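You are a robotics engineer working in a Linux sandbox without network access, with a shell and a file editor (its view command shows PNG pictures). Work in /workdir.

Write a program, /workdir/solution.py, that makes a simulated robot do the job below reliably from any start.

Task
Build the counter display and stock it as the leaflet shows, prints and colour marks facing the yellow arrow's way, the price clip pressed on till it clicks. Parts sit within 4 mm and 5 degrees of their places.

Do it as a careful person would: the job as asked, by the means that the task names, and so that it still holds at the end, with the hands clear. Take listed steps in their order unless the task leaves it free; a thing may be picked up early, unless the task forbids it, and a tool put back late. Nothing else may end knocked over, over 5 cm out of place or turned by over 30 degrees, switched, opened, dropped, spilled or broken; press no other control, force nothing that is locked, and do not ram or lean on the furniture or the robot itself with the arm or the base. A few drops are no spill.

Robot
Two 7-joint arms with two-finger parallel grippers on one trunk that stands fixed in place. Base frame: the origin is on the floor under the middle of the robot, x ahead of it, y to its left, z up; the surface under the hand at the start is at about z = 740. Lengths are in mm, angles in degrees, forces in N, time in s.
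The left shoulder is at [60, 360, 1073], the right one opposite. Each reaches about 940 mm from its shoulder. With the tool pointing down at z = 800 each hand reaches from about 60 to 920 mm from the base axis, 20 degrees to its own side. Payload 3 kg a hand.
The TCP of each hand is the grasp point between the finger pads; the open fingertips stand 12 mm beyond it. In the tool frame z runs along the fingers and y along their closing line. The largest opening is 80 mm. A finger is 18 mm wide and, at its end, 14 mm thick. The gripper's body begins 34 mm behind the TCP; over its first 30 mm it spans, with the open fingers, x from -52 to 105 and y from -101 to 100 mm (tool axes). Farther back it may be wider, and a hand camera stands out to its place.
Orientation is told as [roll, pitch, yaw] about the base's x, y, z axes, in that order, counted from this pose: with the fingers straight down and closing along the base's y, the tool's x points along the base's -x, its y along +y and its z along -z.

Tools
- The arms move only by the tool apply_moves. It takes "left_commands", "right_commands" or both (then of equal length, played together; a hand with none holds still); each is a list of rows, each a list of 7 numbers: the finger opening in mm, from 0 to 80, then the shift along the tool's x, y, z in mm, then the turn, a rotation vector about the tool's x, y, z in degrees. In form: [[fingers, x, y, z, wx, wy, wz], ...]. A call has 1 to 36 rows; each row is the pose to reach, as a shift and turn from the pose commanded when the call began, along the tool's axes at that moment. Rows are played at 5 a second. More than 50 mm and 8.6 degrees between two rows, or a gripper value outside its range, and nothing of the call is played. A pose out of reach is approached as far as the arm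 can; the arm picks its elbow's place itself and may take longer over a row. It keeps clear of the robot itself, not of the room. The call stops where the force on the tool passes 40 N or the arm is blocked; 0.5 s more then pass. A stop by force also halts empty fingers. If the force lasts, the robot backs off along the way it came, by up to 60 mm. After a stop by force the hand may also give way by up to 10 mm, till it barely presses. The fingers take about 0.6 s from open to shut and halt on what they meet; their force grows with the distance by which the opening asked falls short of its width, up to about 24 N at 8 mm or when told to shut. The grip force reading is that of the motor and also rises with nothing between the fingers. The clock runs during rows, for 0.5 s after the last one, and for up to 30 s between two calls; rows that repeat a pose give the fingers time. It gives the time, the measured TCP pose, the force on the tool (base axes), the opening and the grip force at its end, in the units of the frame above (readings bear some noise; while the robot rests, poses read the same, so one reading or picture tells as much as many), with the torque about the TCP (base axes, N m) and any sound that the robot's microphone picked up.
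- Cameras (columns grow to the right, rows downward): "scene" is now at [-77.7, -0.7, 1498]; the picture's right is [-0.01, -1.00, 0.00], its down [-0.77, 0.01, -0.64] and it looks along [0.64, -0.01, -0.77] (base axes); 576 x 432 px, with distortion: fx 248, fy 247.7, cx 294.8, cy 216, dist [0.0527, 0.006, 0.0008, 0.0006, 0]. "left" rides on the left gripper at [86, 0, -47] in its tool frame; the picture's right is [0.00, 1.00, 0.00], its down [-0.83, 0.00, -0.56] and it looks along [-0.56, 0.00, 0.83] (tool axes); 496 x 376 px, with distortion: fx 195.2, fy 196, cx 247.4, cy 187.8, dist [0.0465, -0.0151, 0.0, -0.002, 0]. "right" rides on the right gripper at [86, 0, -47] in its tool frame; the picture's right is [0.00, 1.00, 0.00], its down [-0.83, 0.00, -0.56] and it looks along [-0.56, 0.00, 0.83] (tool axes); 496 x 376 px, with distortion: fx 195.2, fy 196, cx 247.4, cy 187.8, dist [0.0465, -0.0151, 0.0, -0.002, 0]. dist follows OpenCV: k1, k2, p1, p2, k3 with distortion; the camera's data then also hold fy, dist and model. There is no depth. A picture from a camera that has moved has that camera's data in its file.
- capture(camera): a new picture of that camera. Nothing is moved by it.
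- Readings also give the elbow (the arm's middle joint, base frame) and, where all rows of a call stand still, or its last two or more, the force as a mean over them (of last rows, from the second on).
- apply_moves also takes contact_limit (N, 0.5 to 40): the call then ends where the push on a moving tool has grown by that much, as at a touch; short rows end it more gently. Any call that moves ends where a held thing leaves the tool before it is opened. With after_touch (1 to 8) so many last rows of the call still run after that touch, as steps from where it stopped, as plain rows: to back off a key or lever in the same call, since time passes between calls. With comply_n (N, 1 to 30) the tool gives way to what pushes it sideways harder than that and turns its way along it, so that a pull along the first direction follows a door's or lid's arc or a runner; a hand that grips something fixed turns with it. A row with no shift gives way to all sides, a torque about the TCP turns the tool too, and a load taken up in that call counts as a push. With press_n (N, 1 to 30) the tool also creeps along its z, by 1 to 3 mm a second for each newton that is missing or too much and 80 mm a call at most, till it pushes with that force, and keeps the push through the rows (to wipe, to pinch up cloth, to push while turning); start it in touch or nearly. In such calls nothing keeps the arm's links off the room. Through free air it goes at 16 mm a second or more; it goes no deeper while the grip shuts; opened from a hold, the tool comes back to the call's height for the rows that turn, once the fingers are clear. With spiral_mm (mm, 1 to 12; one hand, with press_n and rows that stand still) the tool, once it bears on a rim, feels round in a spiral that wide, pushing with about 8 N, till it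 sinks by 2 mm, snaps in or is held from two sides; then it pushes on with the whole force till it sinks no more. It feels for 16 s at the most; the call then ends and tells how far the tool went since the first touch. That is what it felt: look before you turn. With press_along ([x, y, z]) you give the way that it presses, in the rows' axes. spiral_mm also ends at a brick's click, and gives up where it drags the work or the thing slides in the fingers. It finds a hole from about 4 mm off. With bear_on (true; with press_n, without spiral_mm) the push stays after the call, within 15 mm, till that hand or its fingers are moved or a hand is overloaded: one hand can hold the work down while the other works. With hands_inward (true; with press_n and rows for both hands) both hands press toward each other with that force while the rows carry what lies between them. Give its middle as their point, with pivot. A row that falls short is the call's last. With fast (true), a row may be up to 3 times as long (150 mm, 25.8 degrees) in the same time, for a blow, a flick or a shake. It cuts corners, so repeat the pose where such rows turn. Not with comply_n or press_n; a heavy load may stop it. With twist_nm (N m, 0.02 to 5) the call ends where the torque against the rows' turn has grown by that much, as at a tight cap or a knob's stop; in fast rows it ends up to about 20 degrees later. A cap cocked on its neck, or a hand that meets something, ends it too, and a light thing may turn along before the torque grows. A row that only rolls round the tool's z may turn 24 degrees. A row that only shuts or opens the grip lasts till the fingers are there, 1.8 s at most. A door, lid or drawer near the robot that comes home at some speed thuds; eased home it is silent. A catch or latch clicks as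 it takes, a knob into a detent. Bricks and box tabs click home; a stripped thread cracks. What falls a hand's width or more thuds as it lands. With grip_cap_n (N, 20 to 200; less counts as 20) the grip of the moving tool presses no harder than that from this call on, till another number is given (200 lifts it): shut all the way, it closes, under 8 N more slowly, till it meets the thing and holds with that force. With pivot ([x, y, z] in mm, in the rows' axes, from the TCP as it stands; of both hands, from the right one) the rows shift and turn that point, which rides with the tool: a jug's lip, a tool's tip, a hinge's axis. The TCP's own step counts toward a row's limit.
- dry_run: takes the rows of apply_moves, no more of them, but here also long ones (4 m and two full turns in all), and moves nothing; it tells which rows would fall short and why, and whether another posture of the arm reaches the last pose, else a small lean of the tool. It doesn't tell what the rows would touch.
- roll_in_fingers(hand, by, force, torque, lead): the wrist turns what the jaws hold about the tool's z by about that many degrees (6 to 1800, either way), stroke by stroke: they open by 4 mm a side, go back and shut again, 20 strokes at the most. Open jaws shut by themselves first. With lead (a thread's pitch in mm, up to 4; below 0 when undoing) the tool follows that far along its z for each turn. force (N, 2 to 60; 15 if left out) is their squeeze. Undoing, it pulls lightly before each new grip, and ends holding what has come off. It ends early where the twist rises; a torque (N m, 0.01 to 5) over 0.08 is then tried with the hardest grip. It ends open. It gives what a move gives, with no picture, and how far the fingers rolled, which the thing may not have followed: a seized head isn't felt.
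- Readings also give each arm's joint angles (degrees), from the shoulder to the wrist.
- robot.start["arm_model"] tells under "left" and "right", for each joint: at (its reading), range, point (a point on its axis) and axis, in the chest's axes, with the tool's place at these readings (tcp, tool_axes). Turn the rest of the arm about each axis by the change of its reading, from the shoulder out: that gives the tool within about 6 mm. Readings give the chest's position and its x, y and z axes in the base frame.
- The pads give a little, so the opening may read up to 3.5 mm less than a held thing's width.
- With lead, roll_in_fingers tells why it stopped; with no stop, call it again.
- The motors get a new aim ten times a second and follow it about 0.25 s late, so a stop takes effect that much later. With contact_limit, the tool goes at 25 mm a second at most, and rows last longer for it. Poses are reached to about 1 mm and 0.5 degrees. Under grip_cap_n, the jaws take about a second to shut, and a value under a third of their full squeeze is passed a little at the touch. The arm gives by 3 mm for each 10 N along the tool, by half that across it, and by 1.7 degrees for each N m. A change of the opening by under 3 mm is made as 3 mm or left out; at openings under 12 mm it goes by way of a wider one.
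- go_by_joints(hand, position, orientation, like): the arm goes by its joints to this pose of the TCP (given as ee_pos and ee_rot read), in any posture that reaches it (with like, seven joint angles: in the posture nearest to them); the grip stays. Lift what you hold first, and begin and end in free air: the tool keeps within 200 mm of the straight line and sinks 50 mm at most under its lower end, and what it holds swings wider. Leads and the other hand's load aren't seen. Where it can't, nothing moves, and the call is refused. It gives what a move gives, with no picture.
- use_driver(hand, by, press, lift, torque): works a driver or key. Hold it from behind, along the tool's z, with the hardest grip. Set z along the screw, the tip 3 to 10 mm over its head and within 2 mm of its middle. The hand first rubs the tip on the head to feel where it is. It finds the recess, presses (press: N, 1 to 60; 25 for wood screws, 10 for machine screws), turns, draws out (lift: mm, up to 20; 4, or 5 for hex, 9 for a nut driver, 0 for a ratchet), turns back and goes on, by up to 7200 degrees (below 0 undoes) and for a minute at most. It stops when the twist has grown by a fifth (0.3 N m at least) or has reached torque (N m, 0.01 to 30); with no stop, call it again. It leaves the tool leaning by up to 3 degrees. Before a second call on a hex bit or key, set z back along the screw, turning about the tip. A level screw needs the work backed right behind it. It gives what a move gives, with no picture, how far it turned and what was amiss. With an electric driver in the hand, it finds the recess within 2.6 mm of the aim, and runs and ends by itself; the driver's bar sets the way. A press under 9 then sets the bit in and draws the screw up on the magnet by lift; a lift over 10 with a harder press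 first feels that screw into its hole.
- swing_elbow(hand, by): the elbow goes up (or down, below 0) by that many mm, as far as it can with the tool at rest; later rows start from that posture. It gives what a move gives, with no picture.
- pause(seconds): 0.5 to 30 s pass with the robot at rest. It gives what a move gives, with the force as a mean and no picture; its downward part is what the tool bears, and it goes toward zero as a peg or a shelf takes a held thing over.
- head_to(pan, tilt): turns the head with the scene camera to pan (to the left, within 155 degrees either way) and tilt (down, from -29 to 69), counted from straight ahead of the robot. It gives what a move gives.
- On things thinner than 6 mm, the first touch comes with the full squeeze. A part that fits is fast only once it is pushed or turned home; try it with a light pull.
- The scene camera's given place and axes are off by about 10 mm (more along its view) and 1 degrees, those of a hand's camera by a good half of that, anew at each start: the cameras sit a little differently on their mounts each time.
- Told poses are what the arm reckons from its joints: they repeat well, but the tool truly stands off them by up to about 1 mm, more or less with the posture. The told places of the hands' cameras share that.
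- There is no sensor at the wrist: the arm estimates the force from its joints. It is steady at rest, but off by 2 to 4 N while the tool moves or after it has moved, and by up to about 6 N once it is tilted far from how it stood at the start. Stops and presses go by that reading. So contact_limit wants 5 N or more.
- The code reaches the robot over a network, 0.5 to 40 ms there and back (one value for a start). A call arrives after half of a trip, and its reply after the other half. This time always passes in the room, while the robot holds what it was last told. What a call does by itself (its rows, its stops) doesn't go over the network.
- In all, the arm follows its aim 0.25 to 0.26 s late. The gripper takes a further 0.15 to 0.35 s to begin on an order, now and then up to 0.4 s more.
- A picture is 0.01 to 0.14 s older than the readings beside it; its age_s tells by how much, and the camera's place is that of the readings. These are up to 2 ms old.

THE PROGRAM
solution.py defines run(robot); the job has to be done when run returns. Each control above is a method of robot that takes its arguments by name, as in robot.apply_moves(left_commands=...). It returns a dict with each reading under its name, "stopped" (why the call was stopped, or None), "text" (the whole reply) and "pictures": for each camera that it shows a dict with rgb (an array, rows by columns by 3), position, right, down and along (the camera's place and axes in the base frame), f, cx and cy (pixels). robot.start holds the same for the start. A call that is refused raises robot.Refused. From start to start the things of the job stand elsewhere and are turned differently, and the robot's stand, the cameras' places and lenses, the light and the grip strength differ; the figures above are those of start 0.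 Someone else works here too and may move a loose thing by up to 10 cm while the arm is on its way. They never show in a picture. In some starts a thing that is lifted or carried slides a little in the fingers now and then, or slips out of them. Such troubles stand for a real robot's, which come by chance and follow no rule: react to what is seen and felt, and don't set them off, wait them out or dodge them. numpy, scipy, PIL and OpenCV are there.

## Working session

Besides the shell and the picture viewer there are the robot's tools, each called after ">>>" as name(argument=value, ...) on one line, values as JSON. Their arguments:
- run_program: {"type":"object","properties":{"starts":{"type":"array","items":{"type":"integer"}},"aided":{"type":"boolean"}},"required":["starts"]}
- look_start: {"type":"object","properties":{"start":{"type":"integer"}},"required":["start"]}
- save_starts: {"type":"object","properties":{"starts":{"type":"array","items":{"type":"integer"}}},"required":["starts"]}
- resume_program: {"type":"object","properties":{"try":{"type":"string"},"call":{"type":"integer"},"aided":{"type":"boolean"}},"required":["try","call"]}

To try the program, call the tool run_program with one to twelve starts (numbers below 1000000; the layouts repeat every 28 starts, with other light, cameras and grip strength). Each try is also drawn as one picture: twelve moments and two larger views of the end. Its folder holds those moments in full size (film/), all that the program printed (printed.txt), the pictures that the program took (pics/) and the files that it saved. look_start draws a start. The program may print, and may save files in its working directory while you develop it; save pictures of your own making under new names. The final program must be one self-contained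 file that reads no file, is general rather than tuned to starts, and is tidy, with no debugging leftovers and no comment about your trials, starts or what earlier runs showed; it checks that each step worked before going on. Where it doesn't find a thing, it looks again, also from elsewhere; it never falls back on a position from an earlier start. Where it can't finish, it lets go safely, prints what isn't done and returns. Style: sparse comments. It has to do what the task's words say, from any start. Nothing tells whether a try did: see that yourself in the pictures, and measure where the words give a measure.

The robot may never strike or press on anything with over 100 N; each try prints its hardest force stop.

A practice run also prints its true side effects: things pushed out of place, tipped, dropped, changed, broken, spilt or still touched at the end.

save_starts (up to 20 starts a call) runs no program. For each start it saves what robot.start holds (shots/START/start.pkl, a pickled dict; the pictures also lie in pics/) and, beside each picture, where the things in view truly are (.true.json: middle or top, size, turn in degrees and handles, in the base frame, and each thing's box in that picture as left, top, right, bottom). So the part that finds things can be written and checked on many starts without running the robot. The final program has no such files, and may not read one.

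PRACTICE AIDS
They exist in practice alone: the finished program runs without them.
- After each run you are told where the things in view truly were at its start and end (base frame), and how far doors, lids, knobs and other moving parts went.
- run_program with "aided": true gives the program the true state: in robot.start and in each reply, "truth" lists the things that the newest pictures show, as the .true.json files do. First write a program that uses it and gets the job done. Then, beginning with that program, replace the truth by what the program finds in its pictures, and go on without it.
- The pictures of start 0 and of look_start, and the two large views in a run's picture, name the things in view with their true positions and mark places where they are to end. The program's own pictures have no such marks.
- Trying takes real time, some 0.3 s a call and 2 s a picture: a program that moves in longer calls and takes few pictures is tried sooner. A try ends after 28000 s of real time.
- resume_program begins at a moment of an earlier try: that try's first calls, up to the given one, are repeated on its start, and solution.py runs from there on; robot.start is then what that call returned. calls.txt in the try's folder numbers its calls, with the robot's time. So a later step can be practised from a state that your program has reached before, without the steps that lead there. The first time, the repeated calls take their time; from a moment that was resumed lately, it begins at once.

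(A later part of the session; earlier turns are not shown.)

View /workdir/v/g0.png

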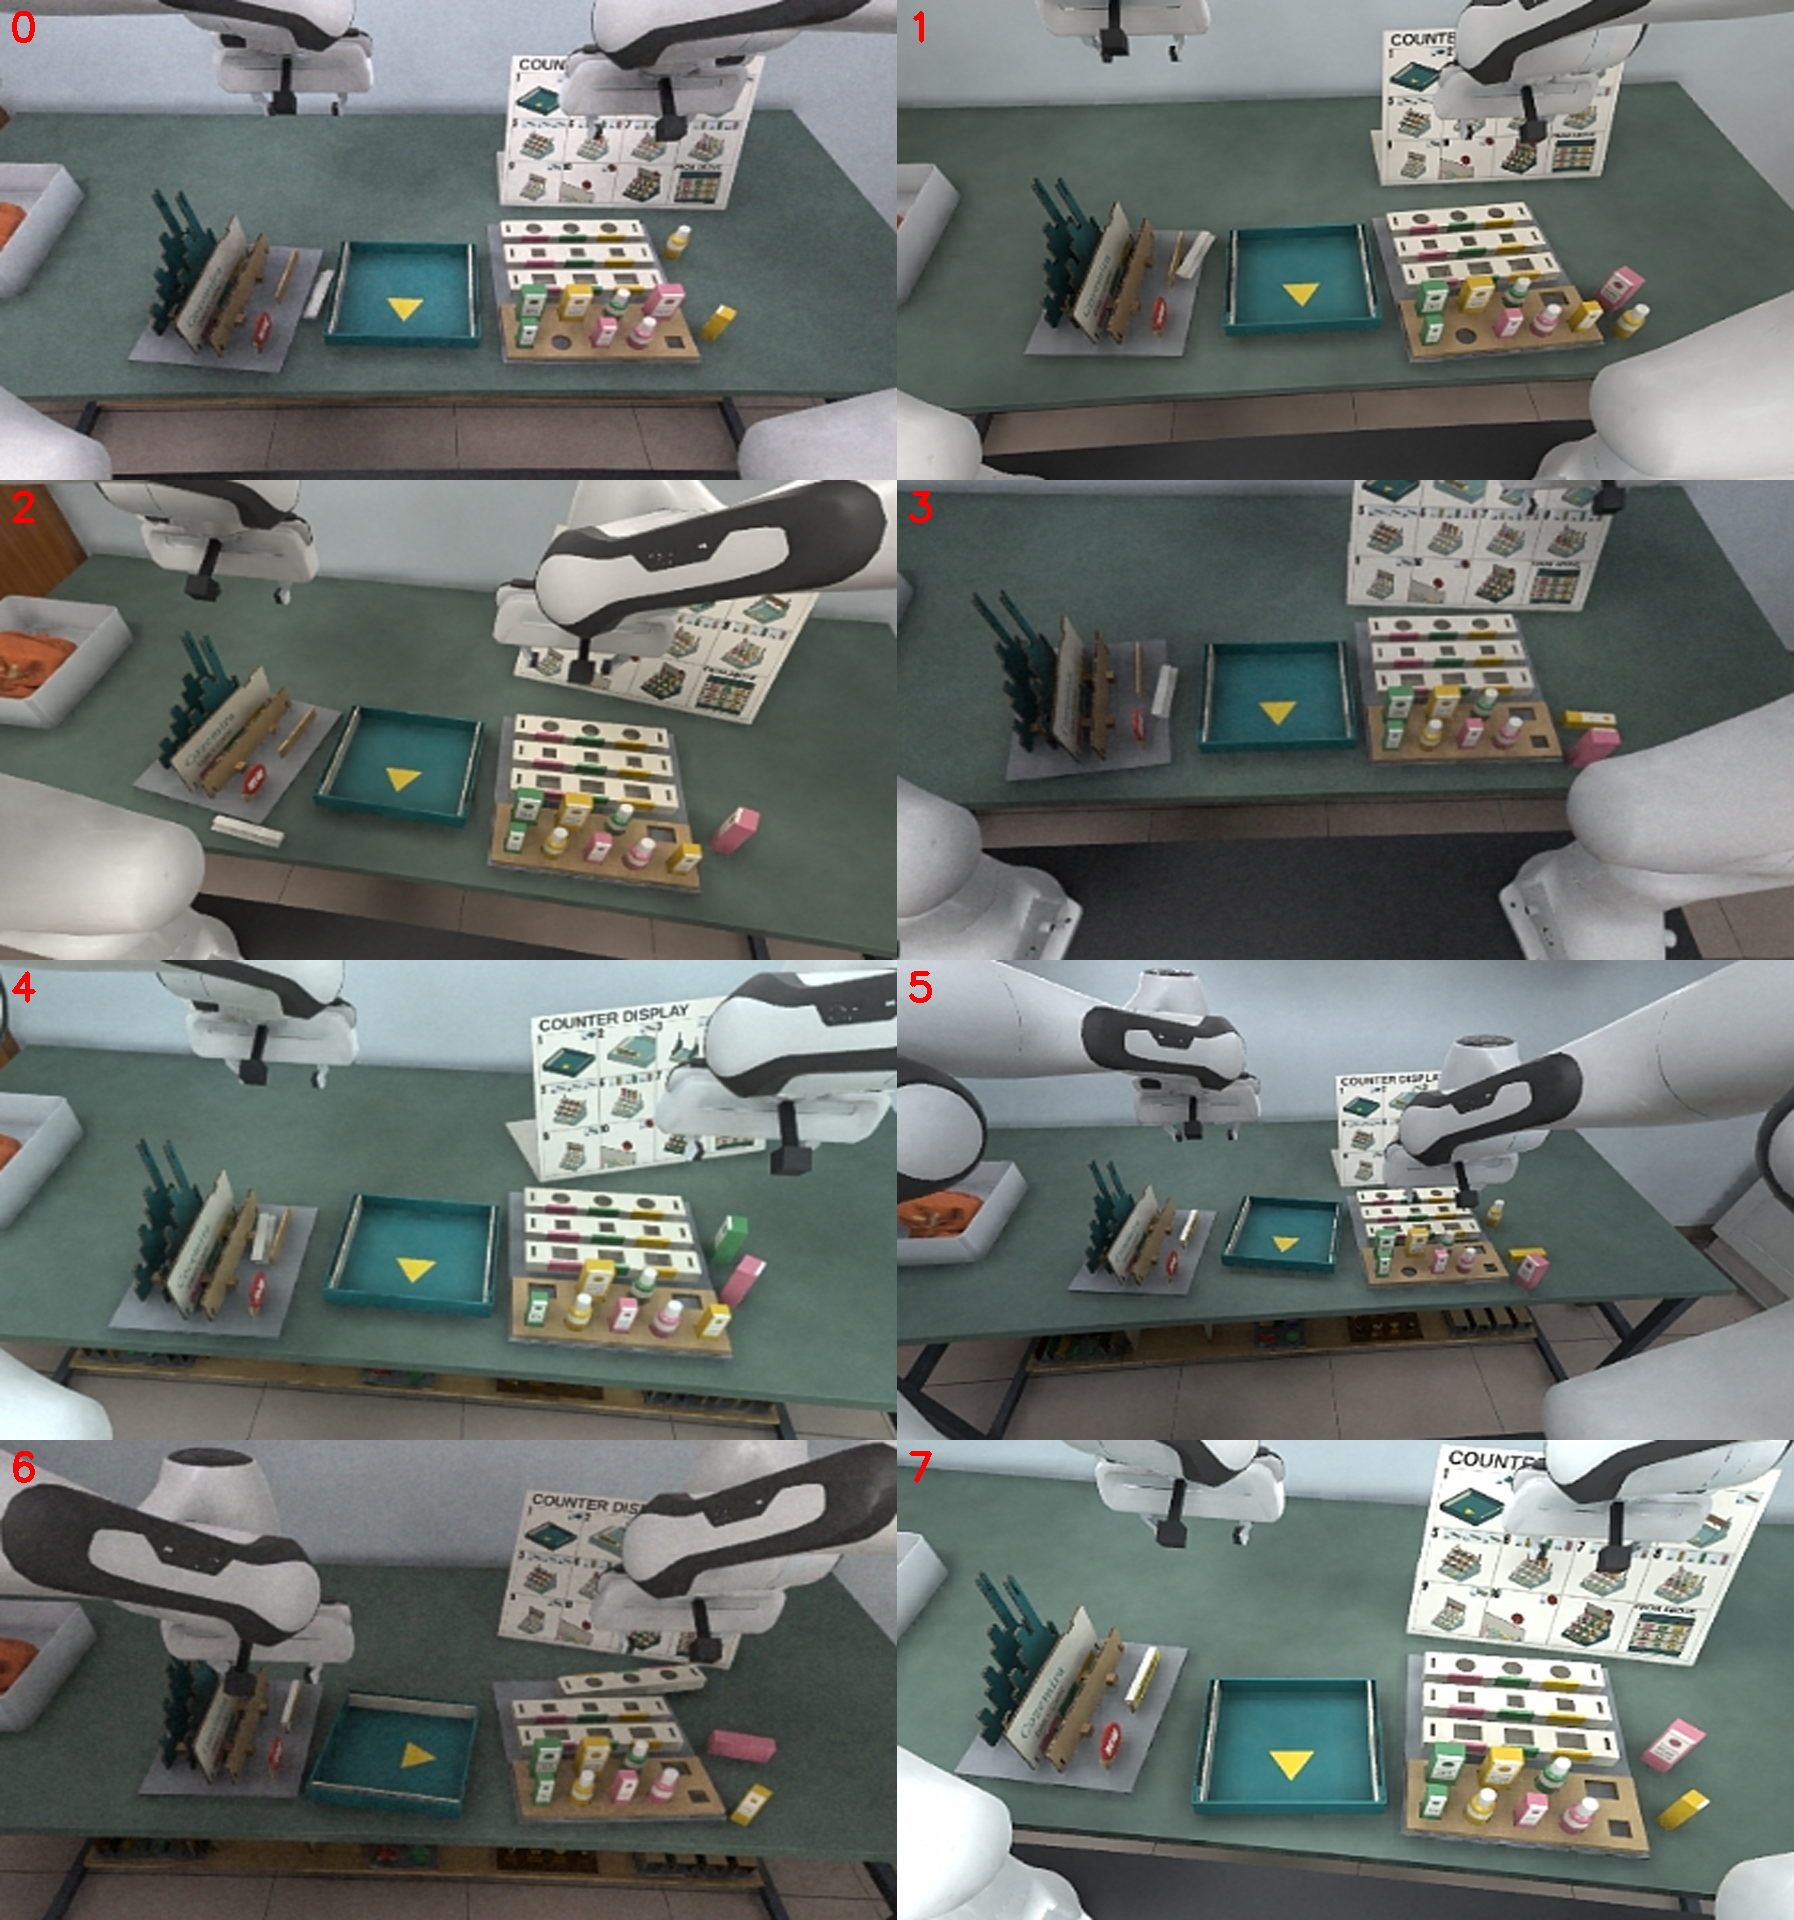

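View /workdir/v/g1.png

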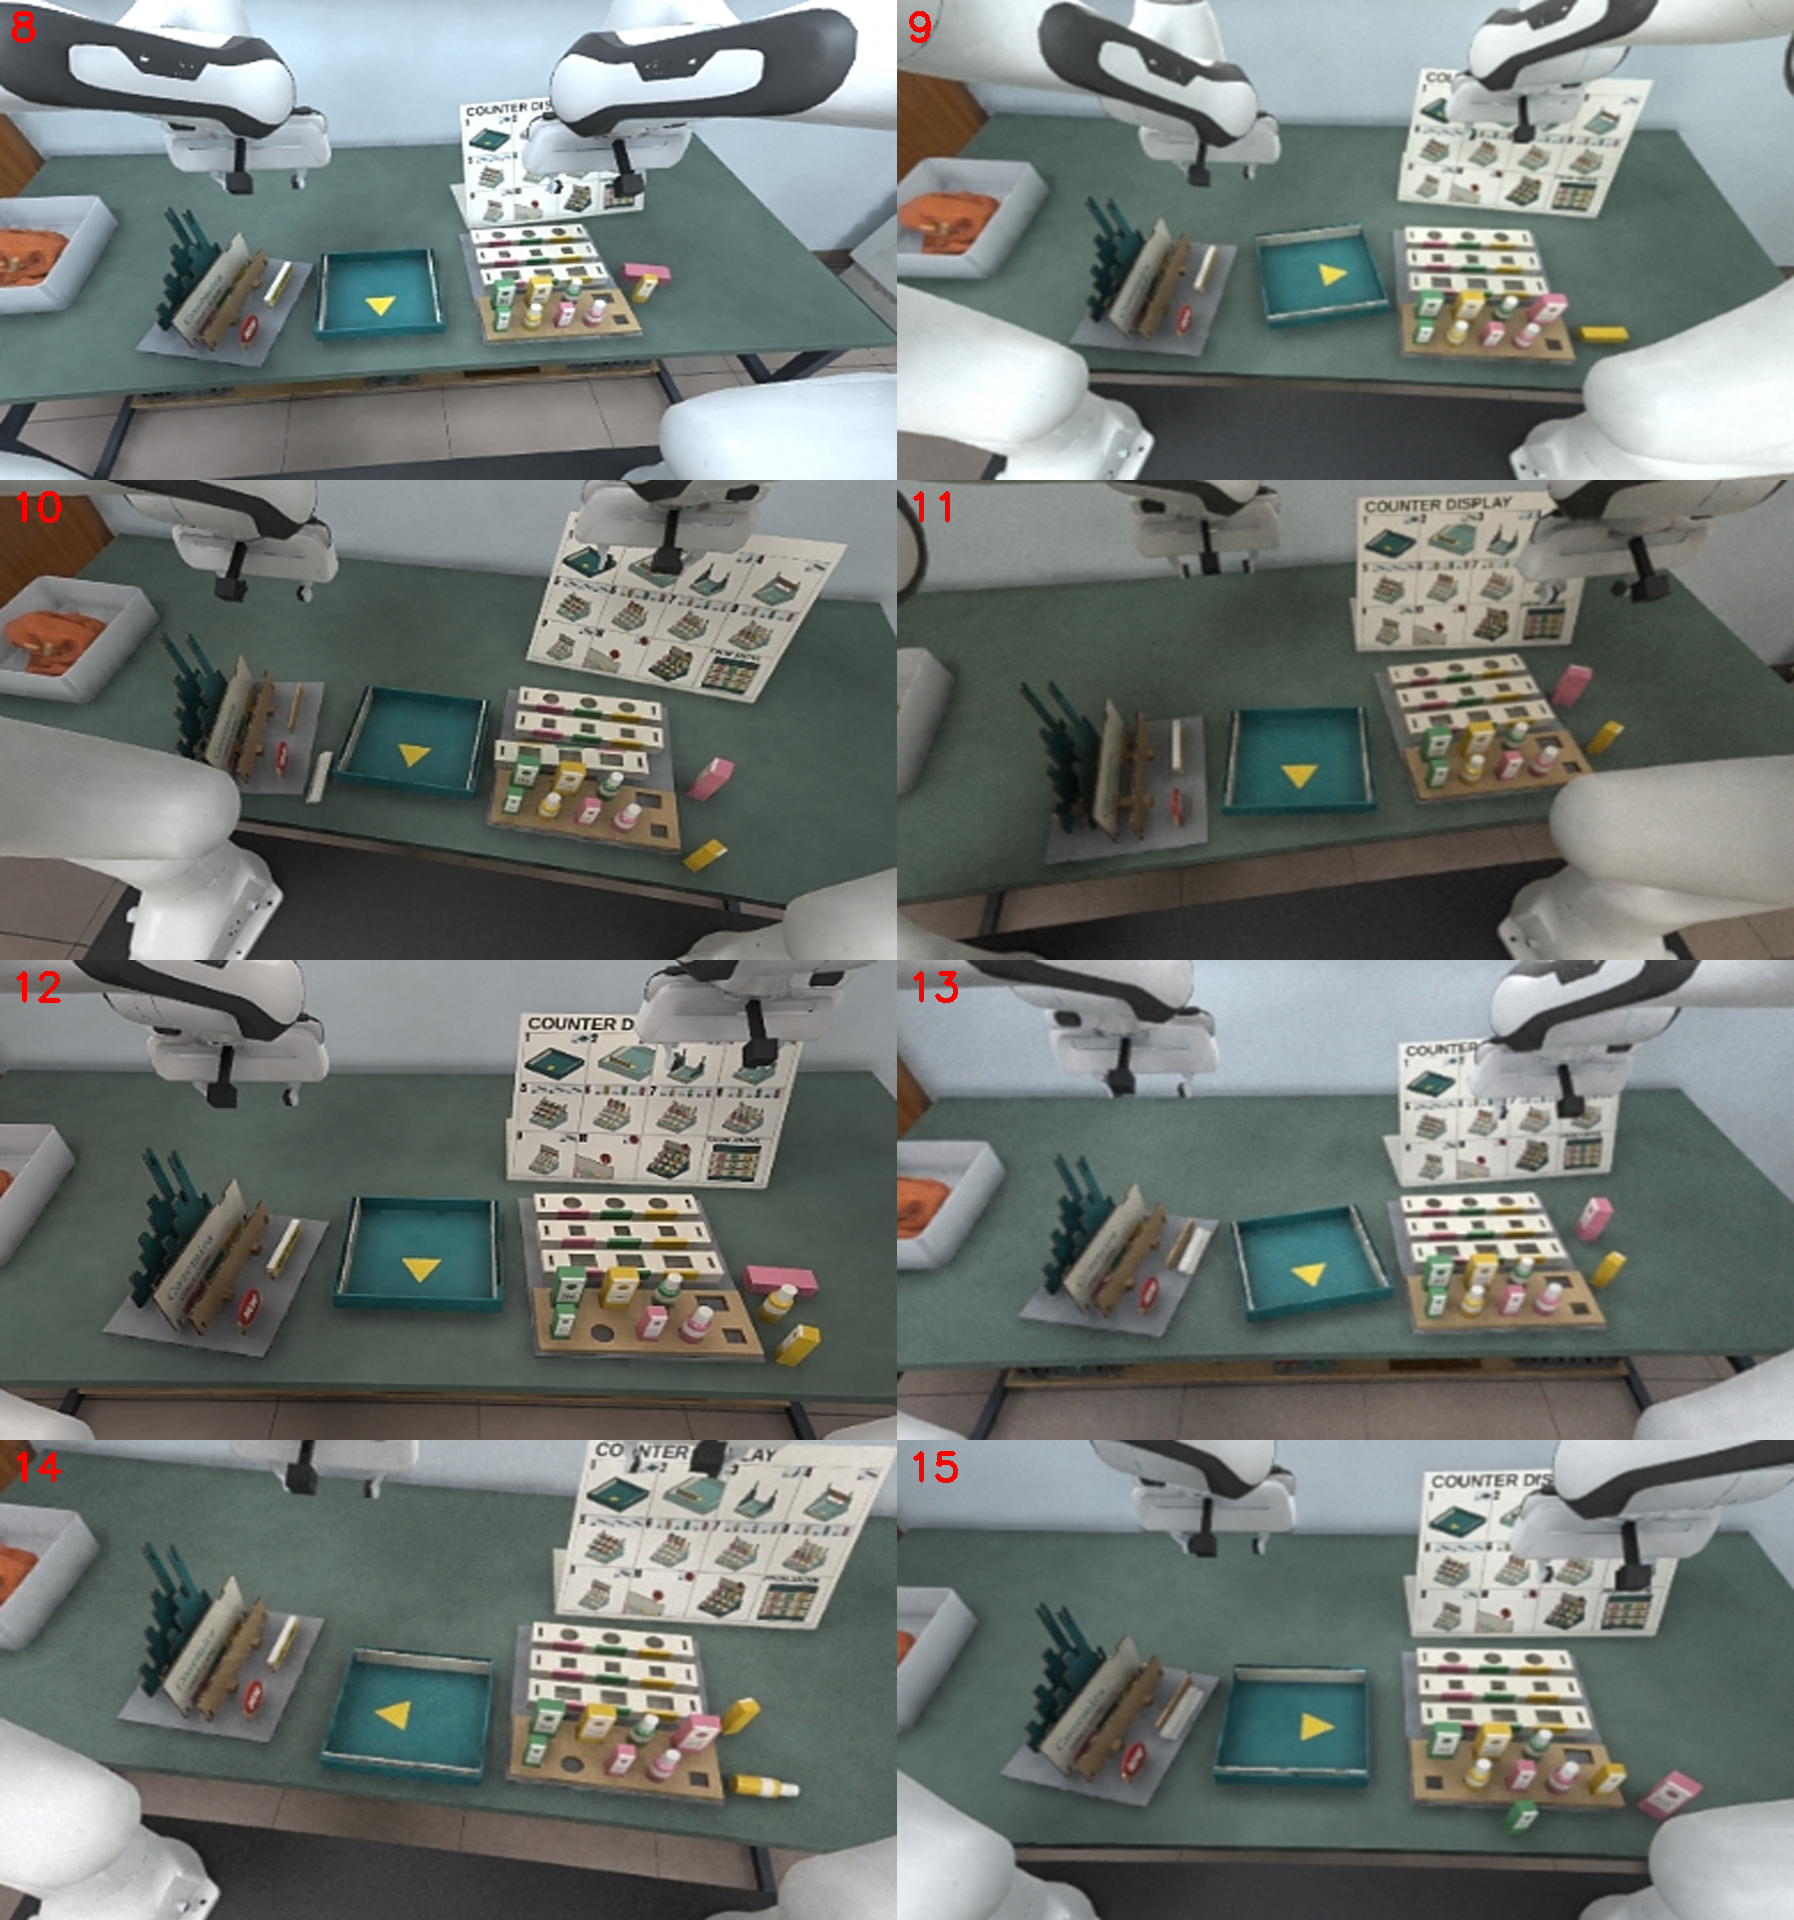

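View /workdir/v/g2.png

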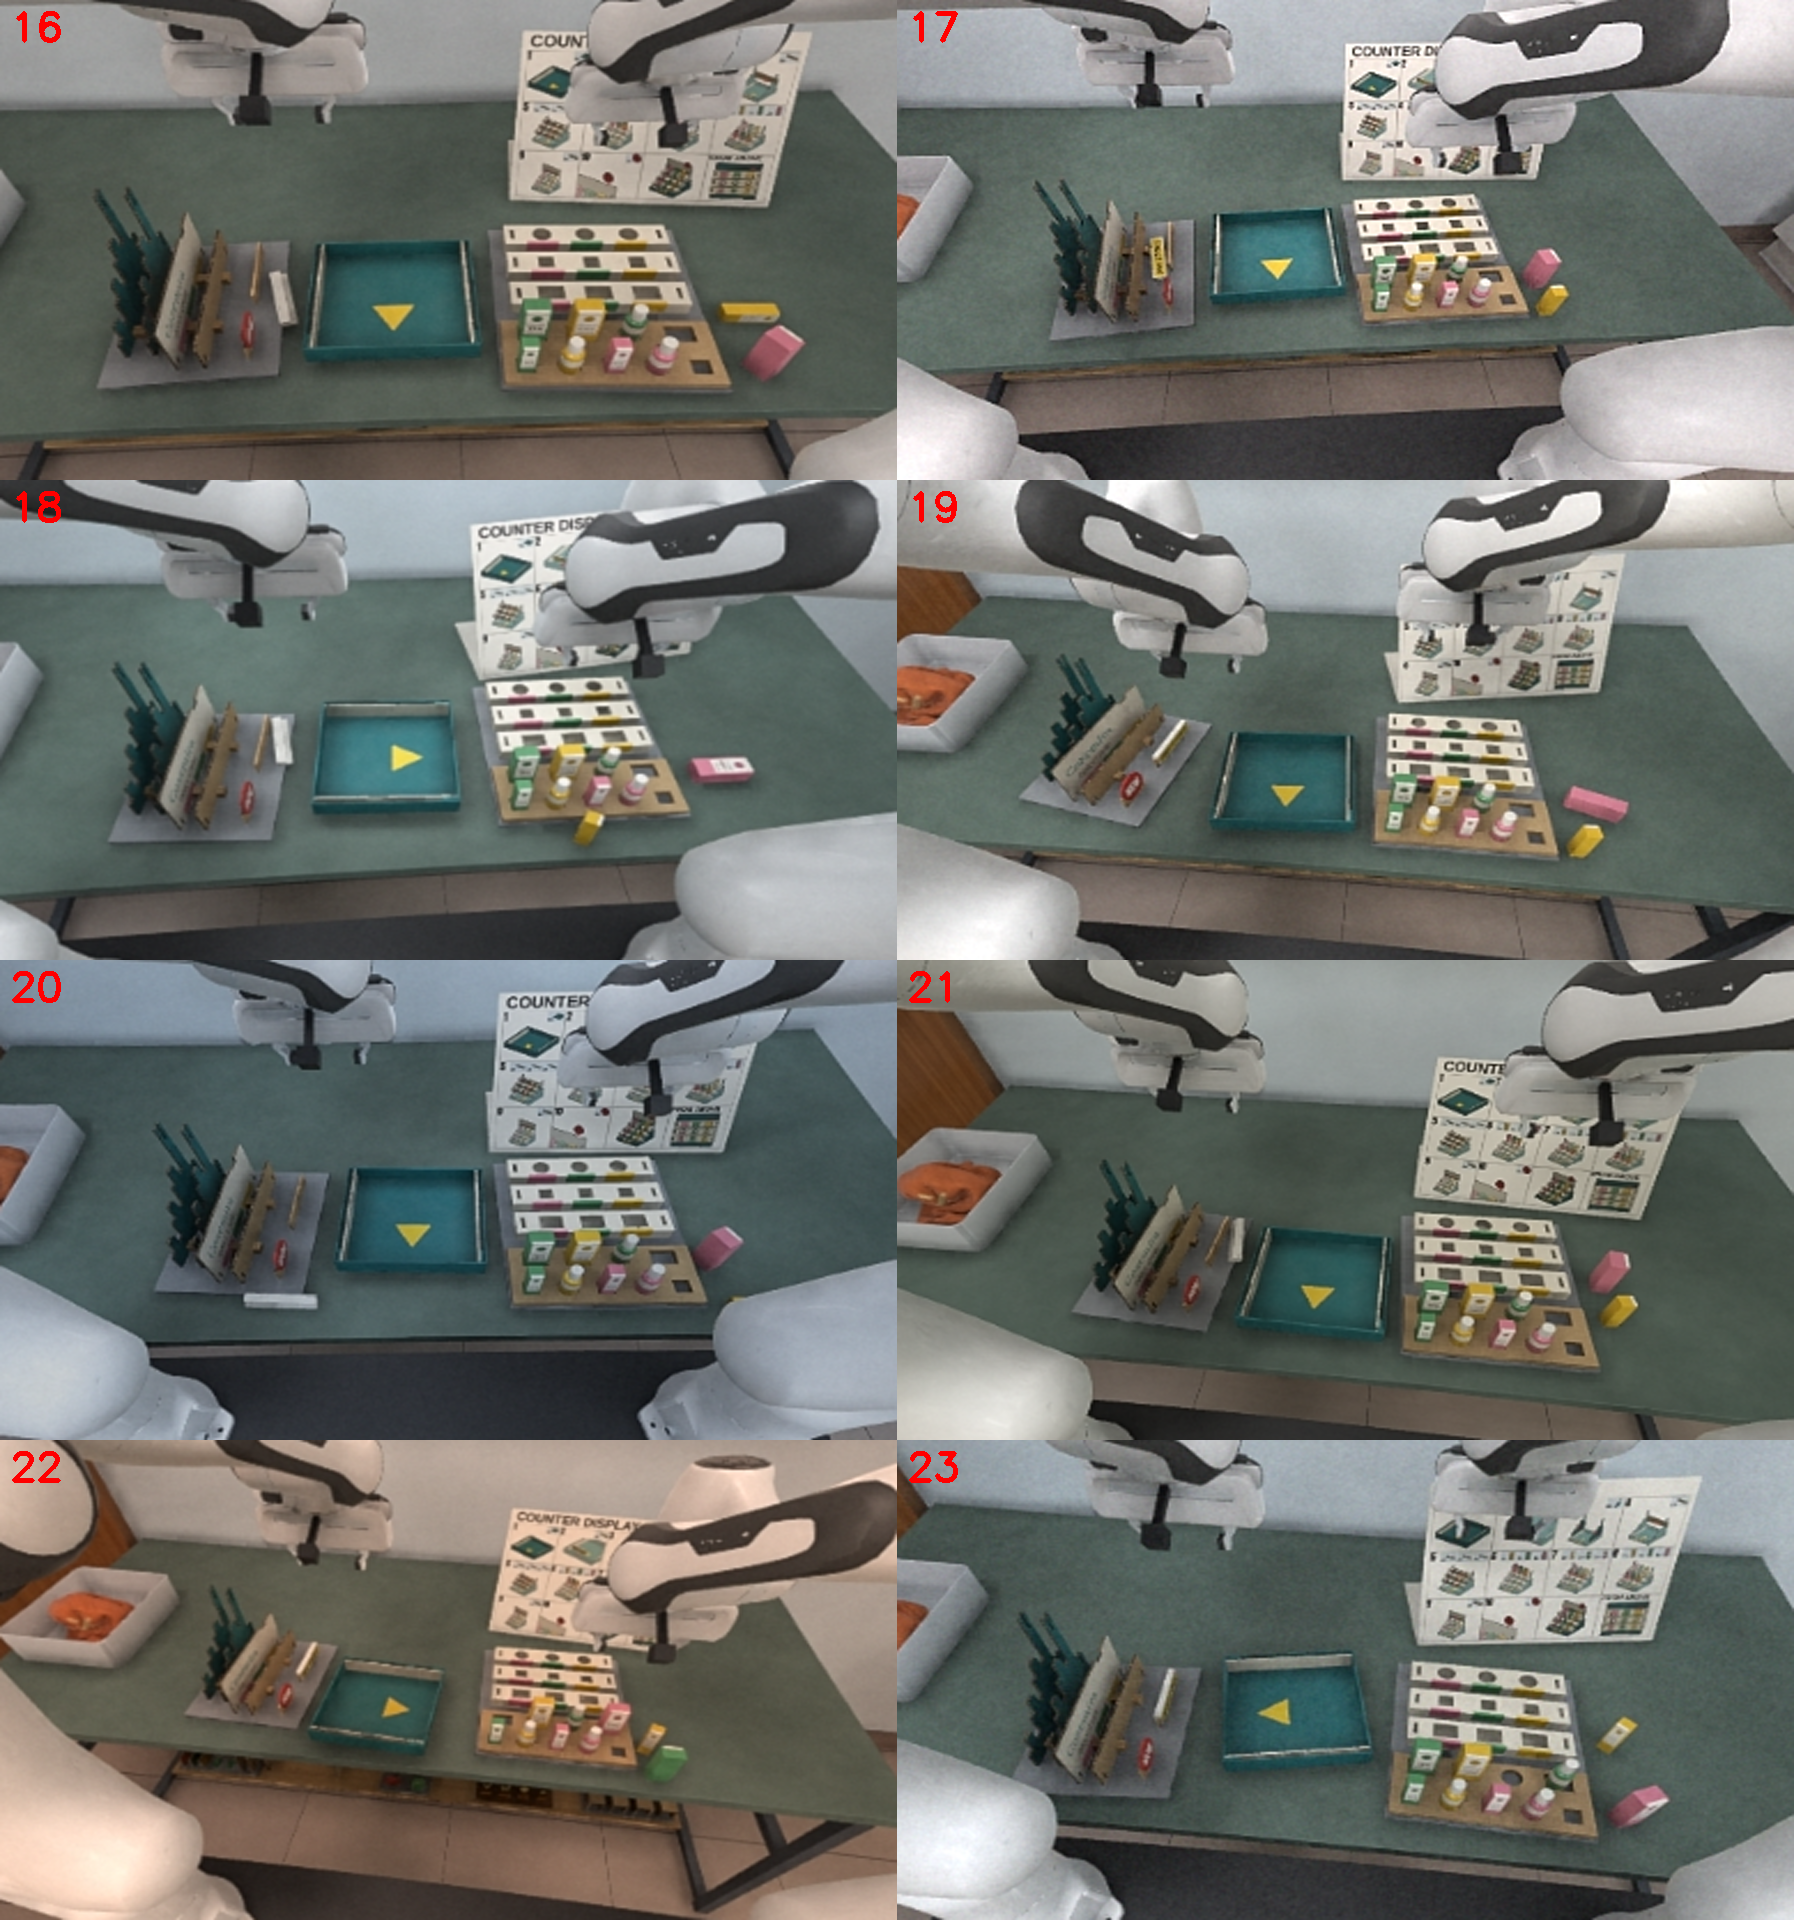

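View /workdir/v/g3.png

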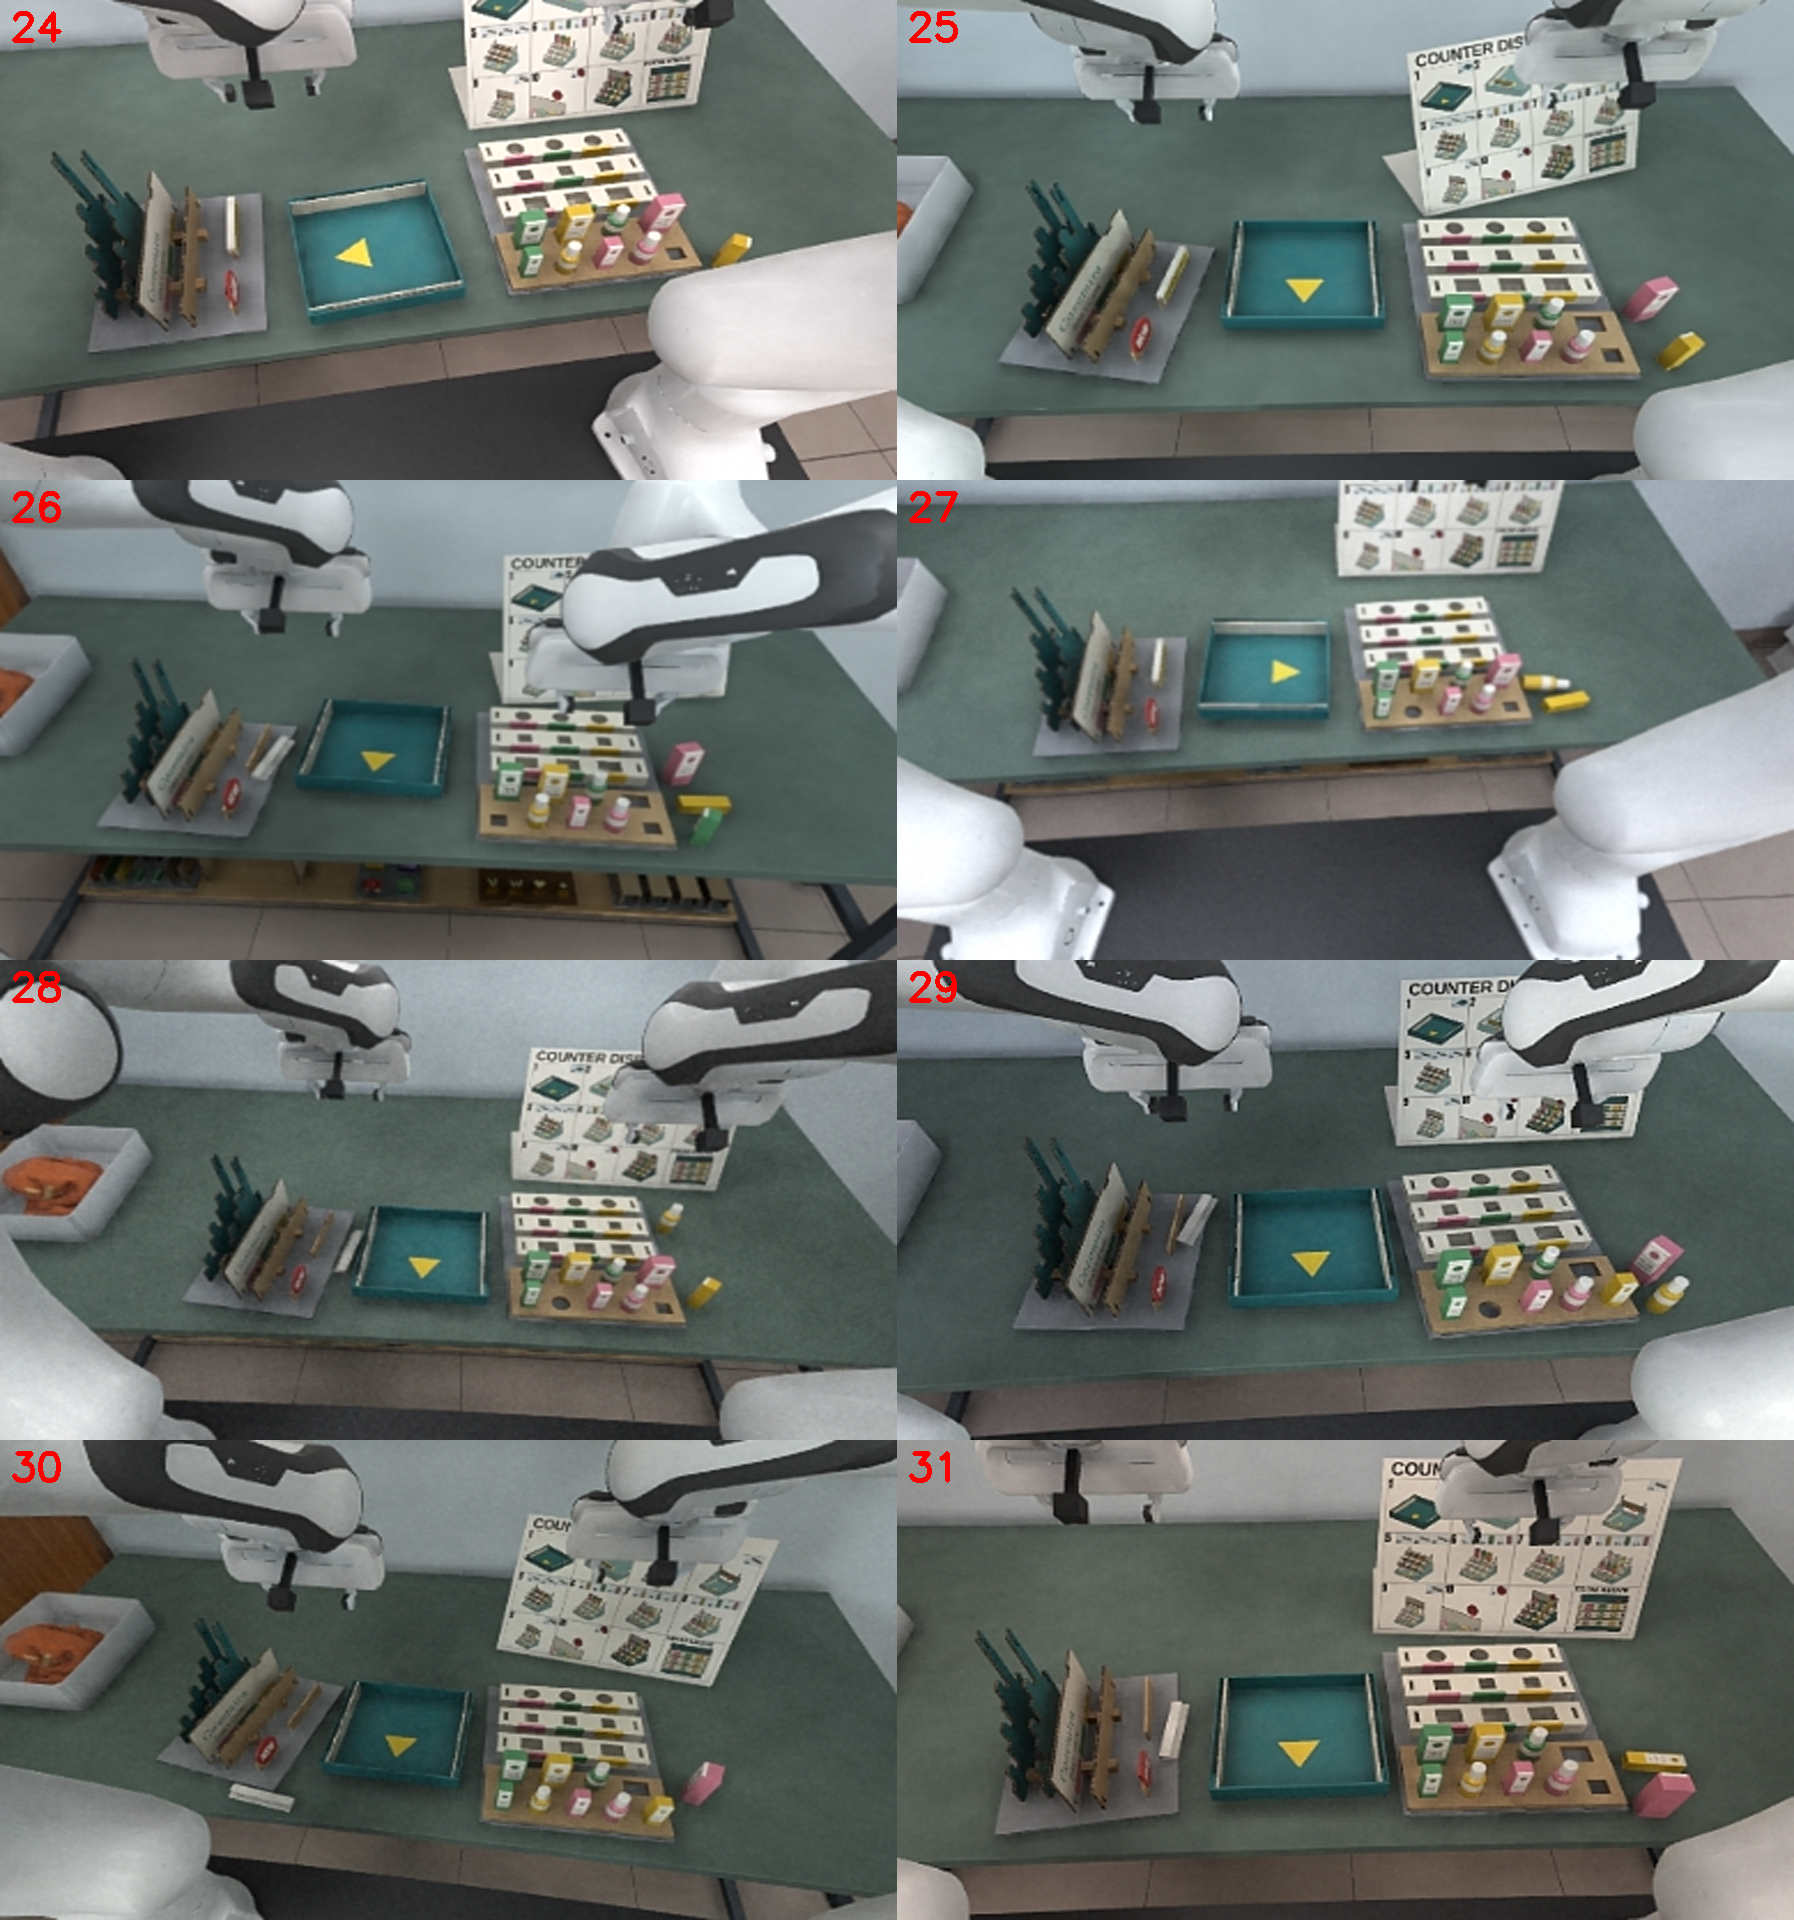

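```bash
cd /workdir; cat shots/0/pics/000_left.true.json; echo; cat shots/0/pics/000_right.true.json | head -c 600; echo; grep -l -i clip shots/*/pics/*.true.json | head
cat > base0.py <<'E'
import numpy as np, cv2, pickle, time
from scipy.spatial.transform import Rotation as Rot
R0=np.diag([-1.,1.,-1.])
def rpy2R(r): return Rot.from_euler('xyz',r,degrees=True).as_matrix()@R0
def R2rpy(R): return Rot.from_matrix(R@R0).as_euler('xyz',degrees=True)
class Bot:
    def __init__(s,robot):
        s.r=robot; s.last=robot.start; s.grip={'left':80.,'right':80.}; s.shots=[]
    def pose(s,h): return np.array(s.last[h+'_ee_pos']),rpy2R(s.last[h+'_ee_rot'])
    def go(s,h,p,R=None,grip=None,step=45,**kw):
        p0,Ra=s.pose(h); R=Ra if R is None else R
        if grip is not None: s.grip[h]=grip
        d=Ra.T@(np.array(p,float)-p0); w=Rot.from_matrix(Ra.T@R).as_rotvec(degrees=True)
        n=int(max(1,np.ceil(np.linalg.norm(d)/step),np.ceil(np.linalg.norm(w)/8)))
        rows=[[s.grip[h],*(d*(i+1)/n),*(w*(i+1)/n)] for i in range(n)]
        rows=[[float(v) for v in r] for r in rows]
        s.last=s.r.apply_moves(**{h+'_commands':rows},**kw)
        p1,R1=s.pose(h)
        print('go',h,np.round(p,1),'err',np.round(p1-p,1),np.round(np.linalg.norm(Rot.from_matrix(R1.T@R).as_rotvec(degrees=True)),1),s.last['stopped'],list(s.last.get('pictures',{})))
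        return s.last
    def shot(s,c,name):
        t=time.time()
        o=s.r.capture(camera=c); p=dict(o['pictures'][c]); p['rgb']=np.array(p['rgb'])
        s.shots.append((name,c,p,o.get('truth'),{k:v for k,v in s.last.items() if k not in('pictures',)}))
        pickle.dump(s.shots,open('shots.pkl','wb'))
        return p
def look_R(target,campos,yaw=None):
    pass
def cam_pose(target,dist,az,el):
    """tool pose whose camera looks at target from azimuth az (view heading) and el (down)"""
    a,e=np.radians([az,el])
    al=np.array([np.cos(a)*np.cos(e),np.sin(a)*np.cos(e),-np.sin(e)])
    R=Rot.from_euler('yz',[el-56,az],degrees=True).as_matrix()@R0
    c=np.array(target)-dist*al
    return c-R@np.array([86,0,-47.]),R
E
cat base0.py > solution.py; cat >> solution.py <<'E'
def run(robot):
    b=Bot(robot)
    print(robot.start.keys()); print(robot.start.get('truth'))
    o=b.go('right',[600,-300,1060])
    print(o['text']); print(o.keys())
    for i,(t,d) in enumerate([([750,-350,900],260),([760,-300,930],170),([760,-420,930],170),([740,-300,840],170),([740,-420,840],170)]):
        p,R=cam_pose(t,d,0,35)
        b.go('right',p,R); b.shot('right',f'leaf{i}')
    b.go('right',[500,-350,1060],R0)
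    for i,(t,d,az,el) in enumerate([([482,32,750],300,0,70),([482,32,750],230,0,56),([440,260,770],220,0,56),([440,260,770],220,60,56),([470,300,790],250,83,50),([470,380,860],260,83,45)]):
        p,R=cam_pose(t,d,az,el)
        b.go('left',[p[0],p[1],1050],R);b.go('left',p,R); b.shot('left',f'l{i}');b.go('left',[p[0],p[1],1050],R)
E
```

```text
{"time_s": 0.0, "things": [{"name": "display base", "centre": [482.0, 32.0, 758.0], "size": [235.0, 221.0, 36.0], "yaw": -92.0, "tilt": 0, "foot_top_z": [740.0, 776.0], "box": [22, -7, 233, 87]}, {"name": "stepped wing", "centre": [484.0, 394.0, 849.0], "size": [4.0, 187.0, 200.0], "yaw": -97.0, "tilt": 0, "foot_top_z": [749.0, 949.0], "box": [392, -7, 502, 74]}, {"name": "stepped wing", "centre": [479.0, 360.0, 849.0], "size": [4.0, 187.0, 200.0], "yaw": -97.0, "tilt": 0, "foot_top_z": [749.0, 949.0], "box": [388, -7, 502, 70]}, {"name": "back brace", "centre": [470.0, 290.0, 777.0], "size": [246.0, 4.0, 56.0], "yaw": -7.0, "tilt": 0, "foot_top_z": [749.0, 805.0], "box": [316, -7, 362, 86]}, {"name": "header card", "centre": [475.0, 325.0, 799.0], "size": [246.0, 4.0, 100.0], "yaw": -7.0, "tilt": 0, "foot_top_z": [749.0, 849.0], "box": [338, -7, 421, 96]}, {"name": "round topper", "centre": [384.0, 245.0, 785.0], "size": [56.0, 11.0, 56.0], "yaw": -7.0, "tilt": 1, "foot_top_z": [757.0, 813.0]}, {"name": "lip balm tier", "centre": [562.0, -260.0, 762.0], "size": [246.0, 46.0, 26.0], "yaw": -90.0, "tilt": 0, "foot_top_z": [749.0, 775.0], "box": [-11, 30, 37, 73]}, {"name": "lip balm carton", "centre": [368.0, -260.0, 785.0], "size": [22.0, 22.0, 72.0], "yaw": -90.0, "tilt": 0, "foot_top_z": [749.0, 821.0]}, {"name": "lip balm carton", "centre": [368.0, -148.0, 785.0], "size": [22.0, 22.0, 72.0], "yaw": -90.0, "tilt": 0, "foot_top_z":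 [749.0, 821.0]}, {"name": "lip balm carton", "centre": [395.0, -436.0, 776.0], "size": [22.0, 22.0, 72.0], "yaw": 140.0, "tilt": 0, "foot_top_z": [740.0, 812.0]}, {"name": "serum tier", "centre": [628.0, -260.0, 762.0], "size": [246.0, 46.0, 26.0], "yaw": -90.0, "tilt": 0, "foot_top_z": [749.0, 775.0], "box": [-12, 86, 62, 122]}, {"name": "serum bottle", "centre": [368.0, -316.0, 788.0], "size": [28.0, 28.0, 78.0], "yaw": -90.0, "tilt": 0, "foot_top_z": [749.0, 827.0]}, {"name": "serum bottle", "centre": [426.0, -293.0, 788.0], "size": [28.0, 28.0, 78.0], "yaw": -90.0, "tilt": 0, "foot_top_z": [749.0, 827.0]}, {"name": "serum bottle", "centre": [584.0, -431.0, 779.0], "size": [28.0, 28.0, 78.0], "yaw": -147.0, "tilt": 0, "foot_top_z": [740.0, 818.0]}, {"name": "cream tier", "centre": [496.0, -260.0, 762.0], "size": [246.0, 46.0, 26.0], "yaw": -90.0, "tilt": 0, "foot_top_z": [749.0, 775.0], "box": [-9, -7, 9, 13]}, {"name": "cream carton", "centre": [426.0, -359.0, 791.0], "size": [36.0, 26.0, 84.0], "yaw": -90.0, "tilt": 0, "foot_top_z": [749.0, 833.0]}]}
{"time_s": 0.0, "things": [{"name": "display base", "centre": [482.0, 32.0, 758.0], "size": [235.0, 221.0, 36.0], "yaw": -92.0, "tilt": 0, "foot_top_z": [740.0, 776.0], "box": [336, -7, 503, 153]}, {"name": "stepped wing", "centre": [484.0, 394.0, 849.0], "size": [4.0, 187.0, 200.0], "yaw": -97.0, "tilt": 0, "foot_top_z": [749.0, 949.0]}, {"name": "stepped wing", "centre": [479.0, 360.0, 849.0], "size": [4.0, 187.0, 200.0], "yaw": -97.0, "tilt": 0, "foot_top_z": [749.0, 949.0]}, {"name": "back brace", "centre": [470.0, 290.0, 777.0], "size": [246.0, 4.0, 56.0], "yaw": -7.0, "tilt": 0, "foot_to
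```

>>> run_program(starts=[0], aided=true)

```text
start 0: the program ran to its end; ended at 33 s after 36 calls; force stops 0; side effects: none; picture: runs/004_start0/film.png
truly, at the start (base frame, mm): display base middle [482.0, 32.0, 758.0], turned -92.0 degrees; stepped wing middle [484.0, 394.0, 849.0], turned -97.0 degrees; stepped wing middle [479.0, 360.0, 849.0], turned -97.0 degrees; back brace middle [470.0, 290.0, 777.0], turned -7.0 degrees; header card middle [475.0, 325.0, 799.0], turned -7.0 degrees; round topper middle [384.0, 245.0, 785.0], turned -7.0 degrees; lip balm tier middle [562.0, -260.0, 762.0], turned -90.0 degrees; lip balm carton middle [368.0, -260.0, 785.0], turned -90.0 degrees; lip balm carton middle [368.0, -148.0, 785.0], turned -90.0 degrees; lip balm carton middle [395.0, -436.0, 776.0], turned 140.0 degrees; serum tier middle [628.0, -260.0, 762.0], turned -90.0 degrees; serum bottle middle [368.0, -316.0, 788.0], turned -90.0 degrees; serum bottle middle [426.0, -293.0, 788.0], turned -90.0 degrees; serum bottle middle [584.0, -431.0, 779.0], turned -147.0 degrees; cream tier middle [496.0, -260.0, 762.0], turned -90.0 degrees; cream carton middle [426.0, -359.0, 791.0], turned -90.0 degrees
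truly, at the end (base frame, mm): display base middle [482.0, 32.0, 758.0], turned -92.0 degrees; stepped wing middle [484.0, 394.0, 849.0], turned -97.0 degrees; stepped wing middle [479.0, 360.0, 849.0], turned -97.0 degrees; back brace middle [470.0, 290.0, 777.0], turned -7.0 degrees; header card middle [475.0, 325.0, 799.0], turned -7.0 degrees; round topper middle [384.0, 245.0, 785.0], turned -7.0 degrees; lip balm tier middle [562.0, -260.0, 762.0], turned -90.0 degrees; lip balm carton middle [368.0, -260.0, 785.0], turned -90.0 degrees; lip balm carton middle [368.0, -148.0, 785.0], turned -90.0 degrees; lip balm carton middle [395.0, -436.0, 776.0], turned 140.0 degrees; serum tier middle [628.0, -260.0, 762.0], turned -90.0 degrees; serum bottle middle [368.0, -316.0, 788.0], turned -90.0 degrees; serum bottle middle [426.0, -293.0, 788.0], turned -90.0 degrees; serum bottle middle [584.0, -431.0, 779.0], turned -147.0 degrees; cream tier middle [496.0, -260.0, 762.0], turned -90.0 degrees; cream carton middle [426.0, -359.0, 791.0], turned -90.0 degrees
, 107.0, -1.5, 61.4, 19.3]
left_elbow: [198.9, 321.0, 1366.0]
right_ee_pos: [599.8, -300.4, 1059.6]
right_ee_rot: [0.0, 0.0, 0.0]
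right_wrist_force: [1.2, 0.0, -1.2]
right_moment: [-0.14, 0.23, -0.05]
right_grip_width: 80.0
right_finger_force: 0.1
right_joint angles: [3.4, -0.1, 2.9, 120.4, 0.0, 59.7, 6.3]
right_elbow: [140.8, -351.1, 1389.3]
right joints allow a turn about the tool's z of: [110.0, -210.0]
chest position: [0.1, -0.1, 1073.2]
chest axes: [[1.0, 0.0, 0.0], [0.0, 1.0, 0.0], [0.0, 0.0, 1.0]]
head pan, tilt: [-0.5, 50.4]
dict_keys(['stopped', 'text', 'time', 'left_ee_pos', 'left_ee_rot', 'left_wrist_force', 'left_moment', 'left_grip_width', 'left_finger_force', 'left_joint angles', 'left_elbow', 'right_ee_pos', 'right_ee_rot', 'right_wrist_force', 'right_moment', 'right_grip_width', 'right_finger_force', 'right_joint angles', 'right_elbow', "right joints allow a turn about the tool's z of", 'chest position', 'chest axes', 'head pan, tilt', 'truth', 'pictures'])
go right [ 634.2 -350.  1036.1] err [-0.1  0.4 -0.1] 0.2 None []
go right [ 717.9 -300.  1014.4] err [0.2 0.8 0.6] 0.2 None []
go right [ 717.9 -420.  1014.4] err [ 0.  -0.2  0.7] 0.4 None []
go right [ 697.9 -300.   924.4] err [ 0.6 -0.4 -0.5] 0.5 None []
go right [ 697.9 -420.   924.4] err [ 0.4  1.1 -1.1] 0.3 None []
go right [ 500 -350 1060] err [-0.4 -1.3  0. ] 0.1 None []
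go left [ 451.5   32.  1050. ] err [-0.3 -0.1 -0.2] 0.2 None []
go left [451.5  32.  965.5] err [-0.7 -0.5  0.7] 0.5 None []
go left [ 451.5   32.  1050. ] err [ 0.2 -0.4  0.1] 0.6 None []
go left [ 439.4   32.  1050. ] err [ 0.   0.2 -0.2] 0.3 None []
go left [439.4  32.  893.7] err [-0.5  0.3 -0.3] 0.4 None []
go left [ 439.4   32.  1050. ] err [-0.9  0.3 -0.1] 0.4 None []
go left [ 403.  260. 1050.] err [-0.4 -0.1 -0.3] 0.4 None []
go left [403.  260.  905.4] err [-0.6  1.   0.8] 0.5 None []
go left [ 403.  260. 1050.] err [-0.5  0.5 -0.3] 0.3 None []
go left [ 421.5  227.9 1050. ] err [ 1.  -0.6 -0.3] 0.4 None []
go left [421.5 227.9 905.4] err [ 0.  -0.5  0.8] 0.2 None []
go left [ 421.5  227.9 1050. ] err [-0.4  1.4 -0.3] 0.6 None []
go left [ 461.4  230.3 1050. ] err [ 0.2 -0.5 -0.3] 0.2 None []
go left [461.4 230.3 943.8] err [-0.   0.9  0.6] 0.4 None []
go left [ 461.4  230.3 1050. ] err [ 0.6 -0.7 -0.3] 0.2 None []
go left [ 459.   290.2 1050. ] err [-0.1  0.4  0.3] 0.3 None []
go left [ 459.   290.2 1014.1] err [-0.5  0.3 -0.2] 0.7 None []
go left [ 459.   290.2 1050. ] err [-0.3  0.1  0. ] 0.3 None []
```

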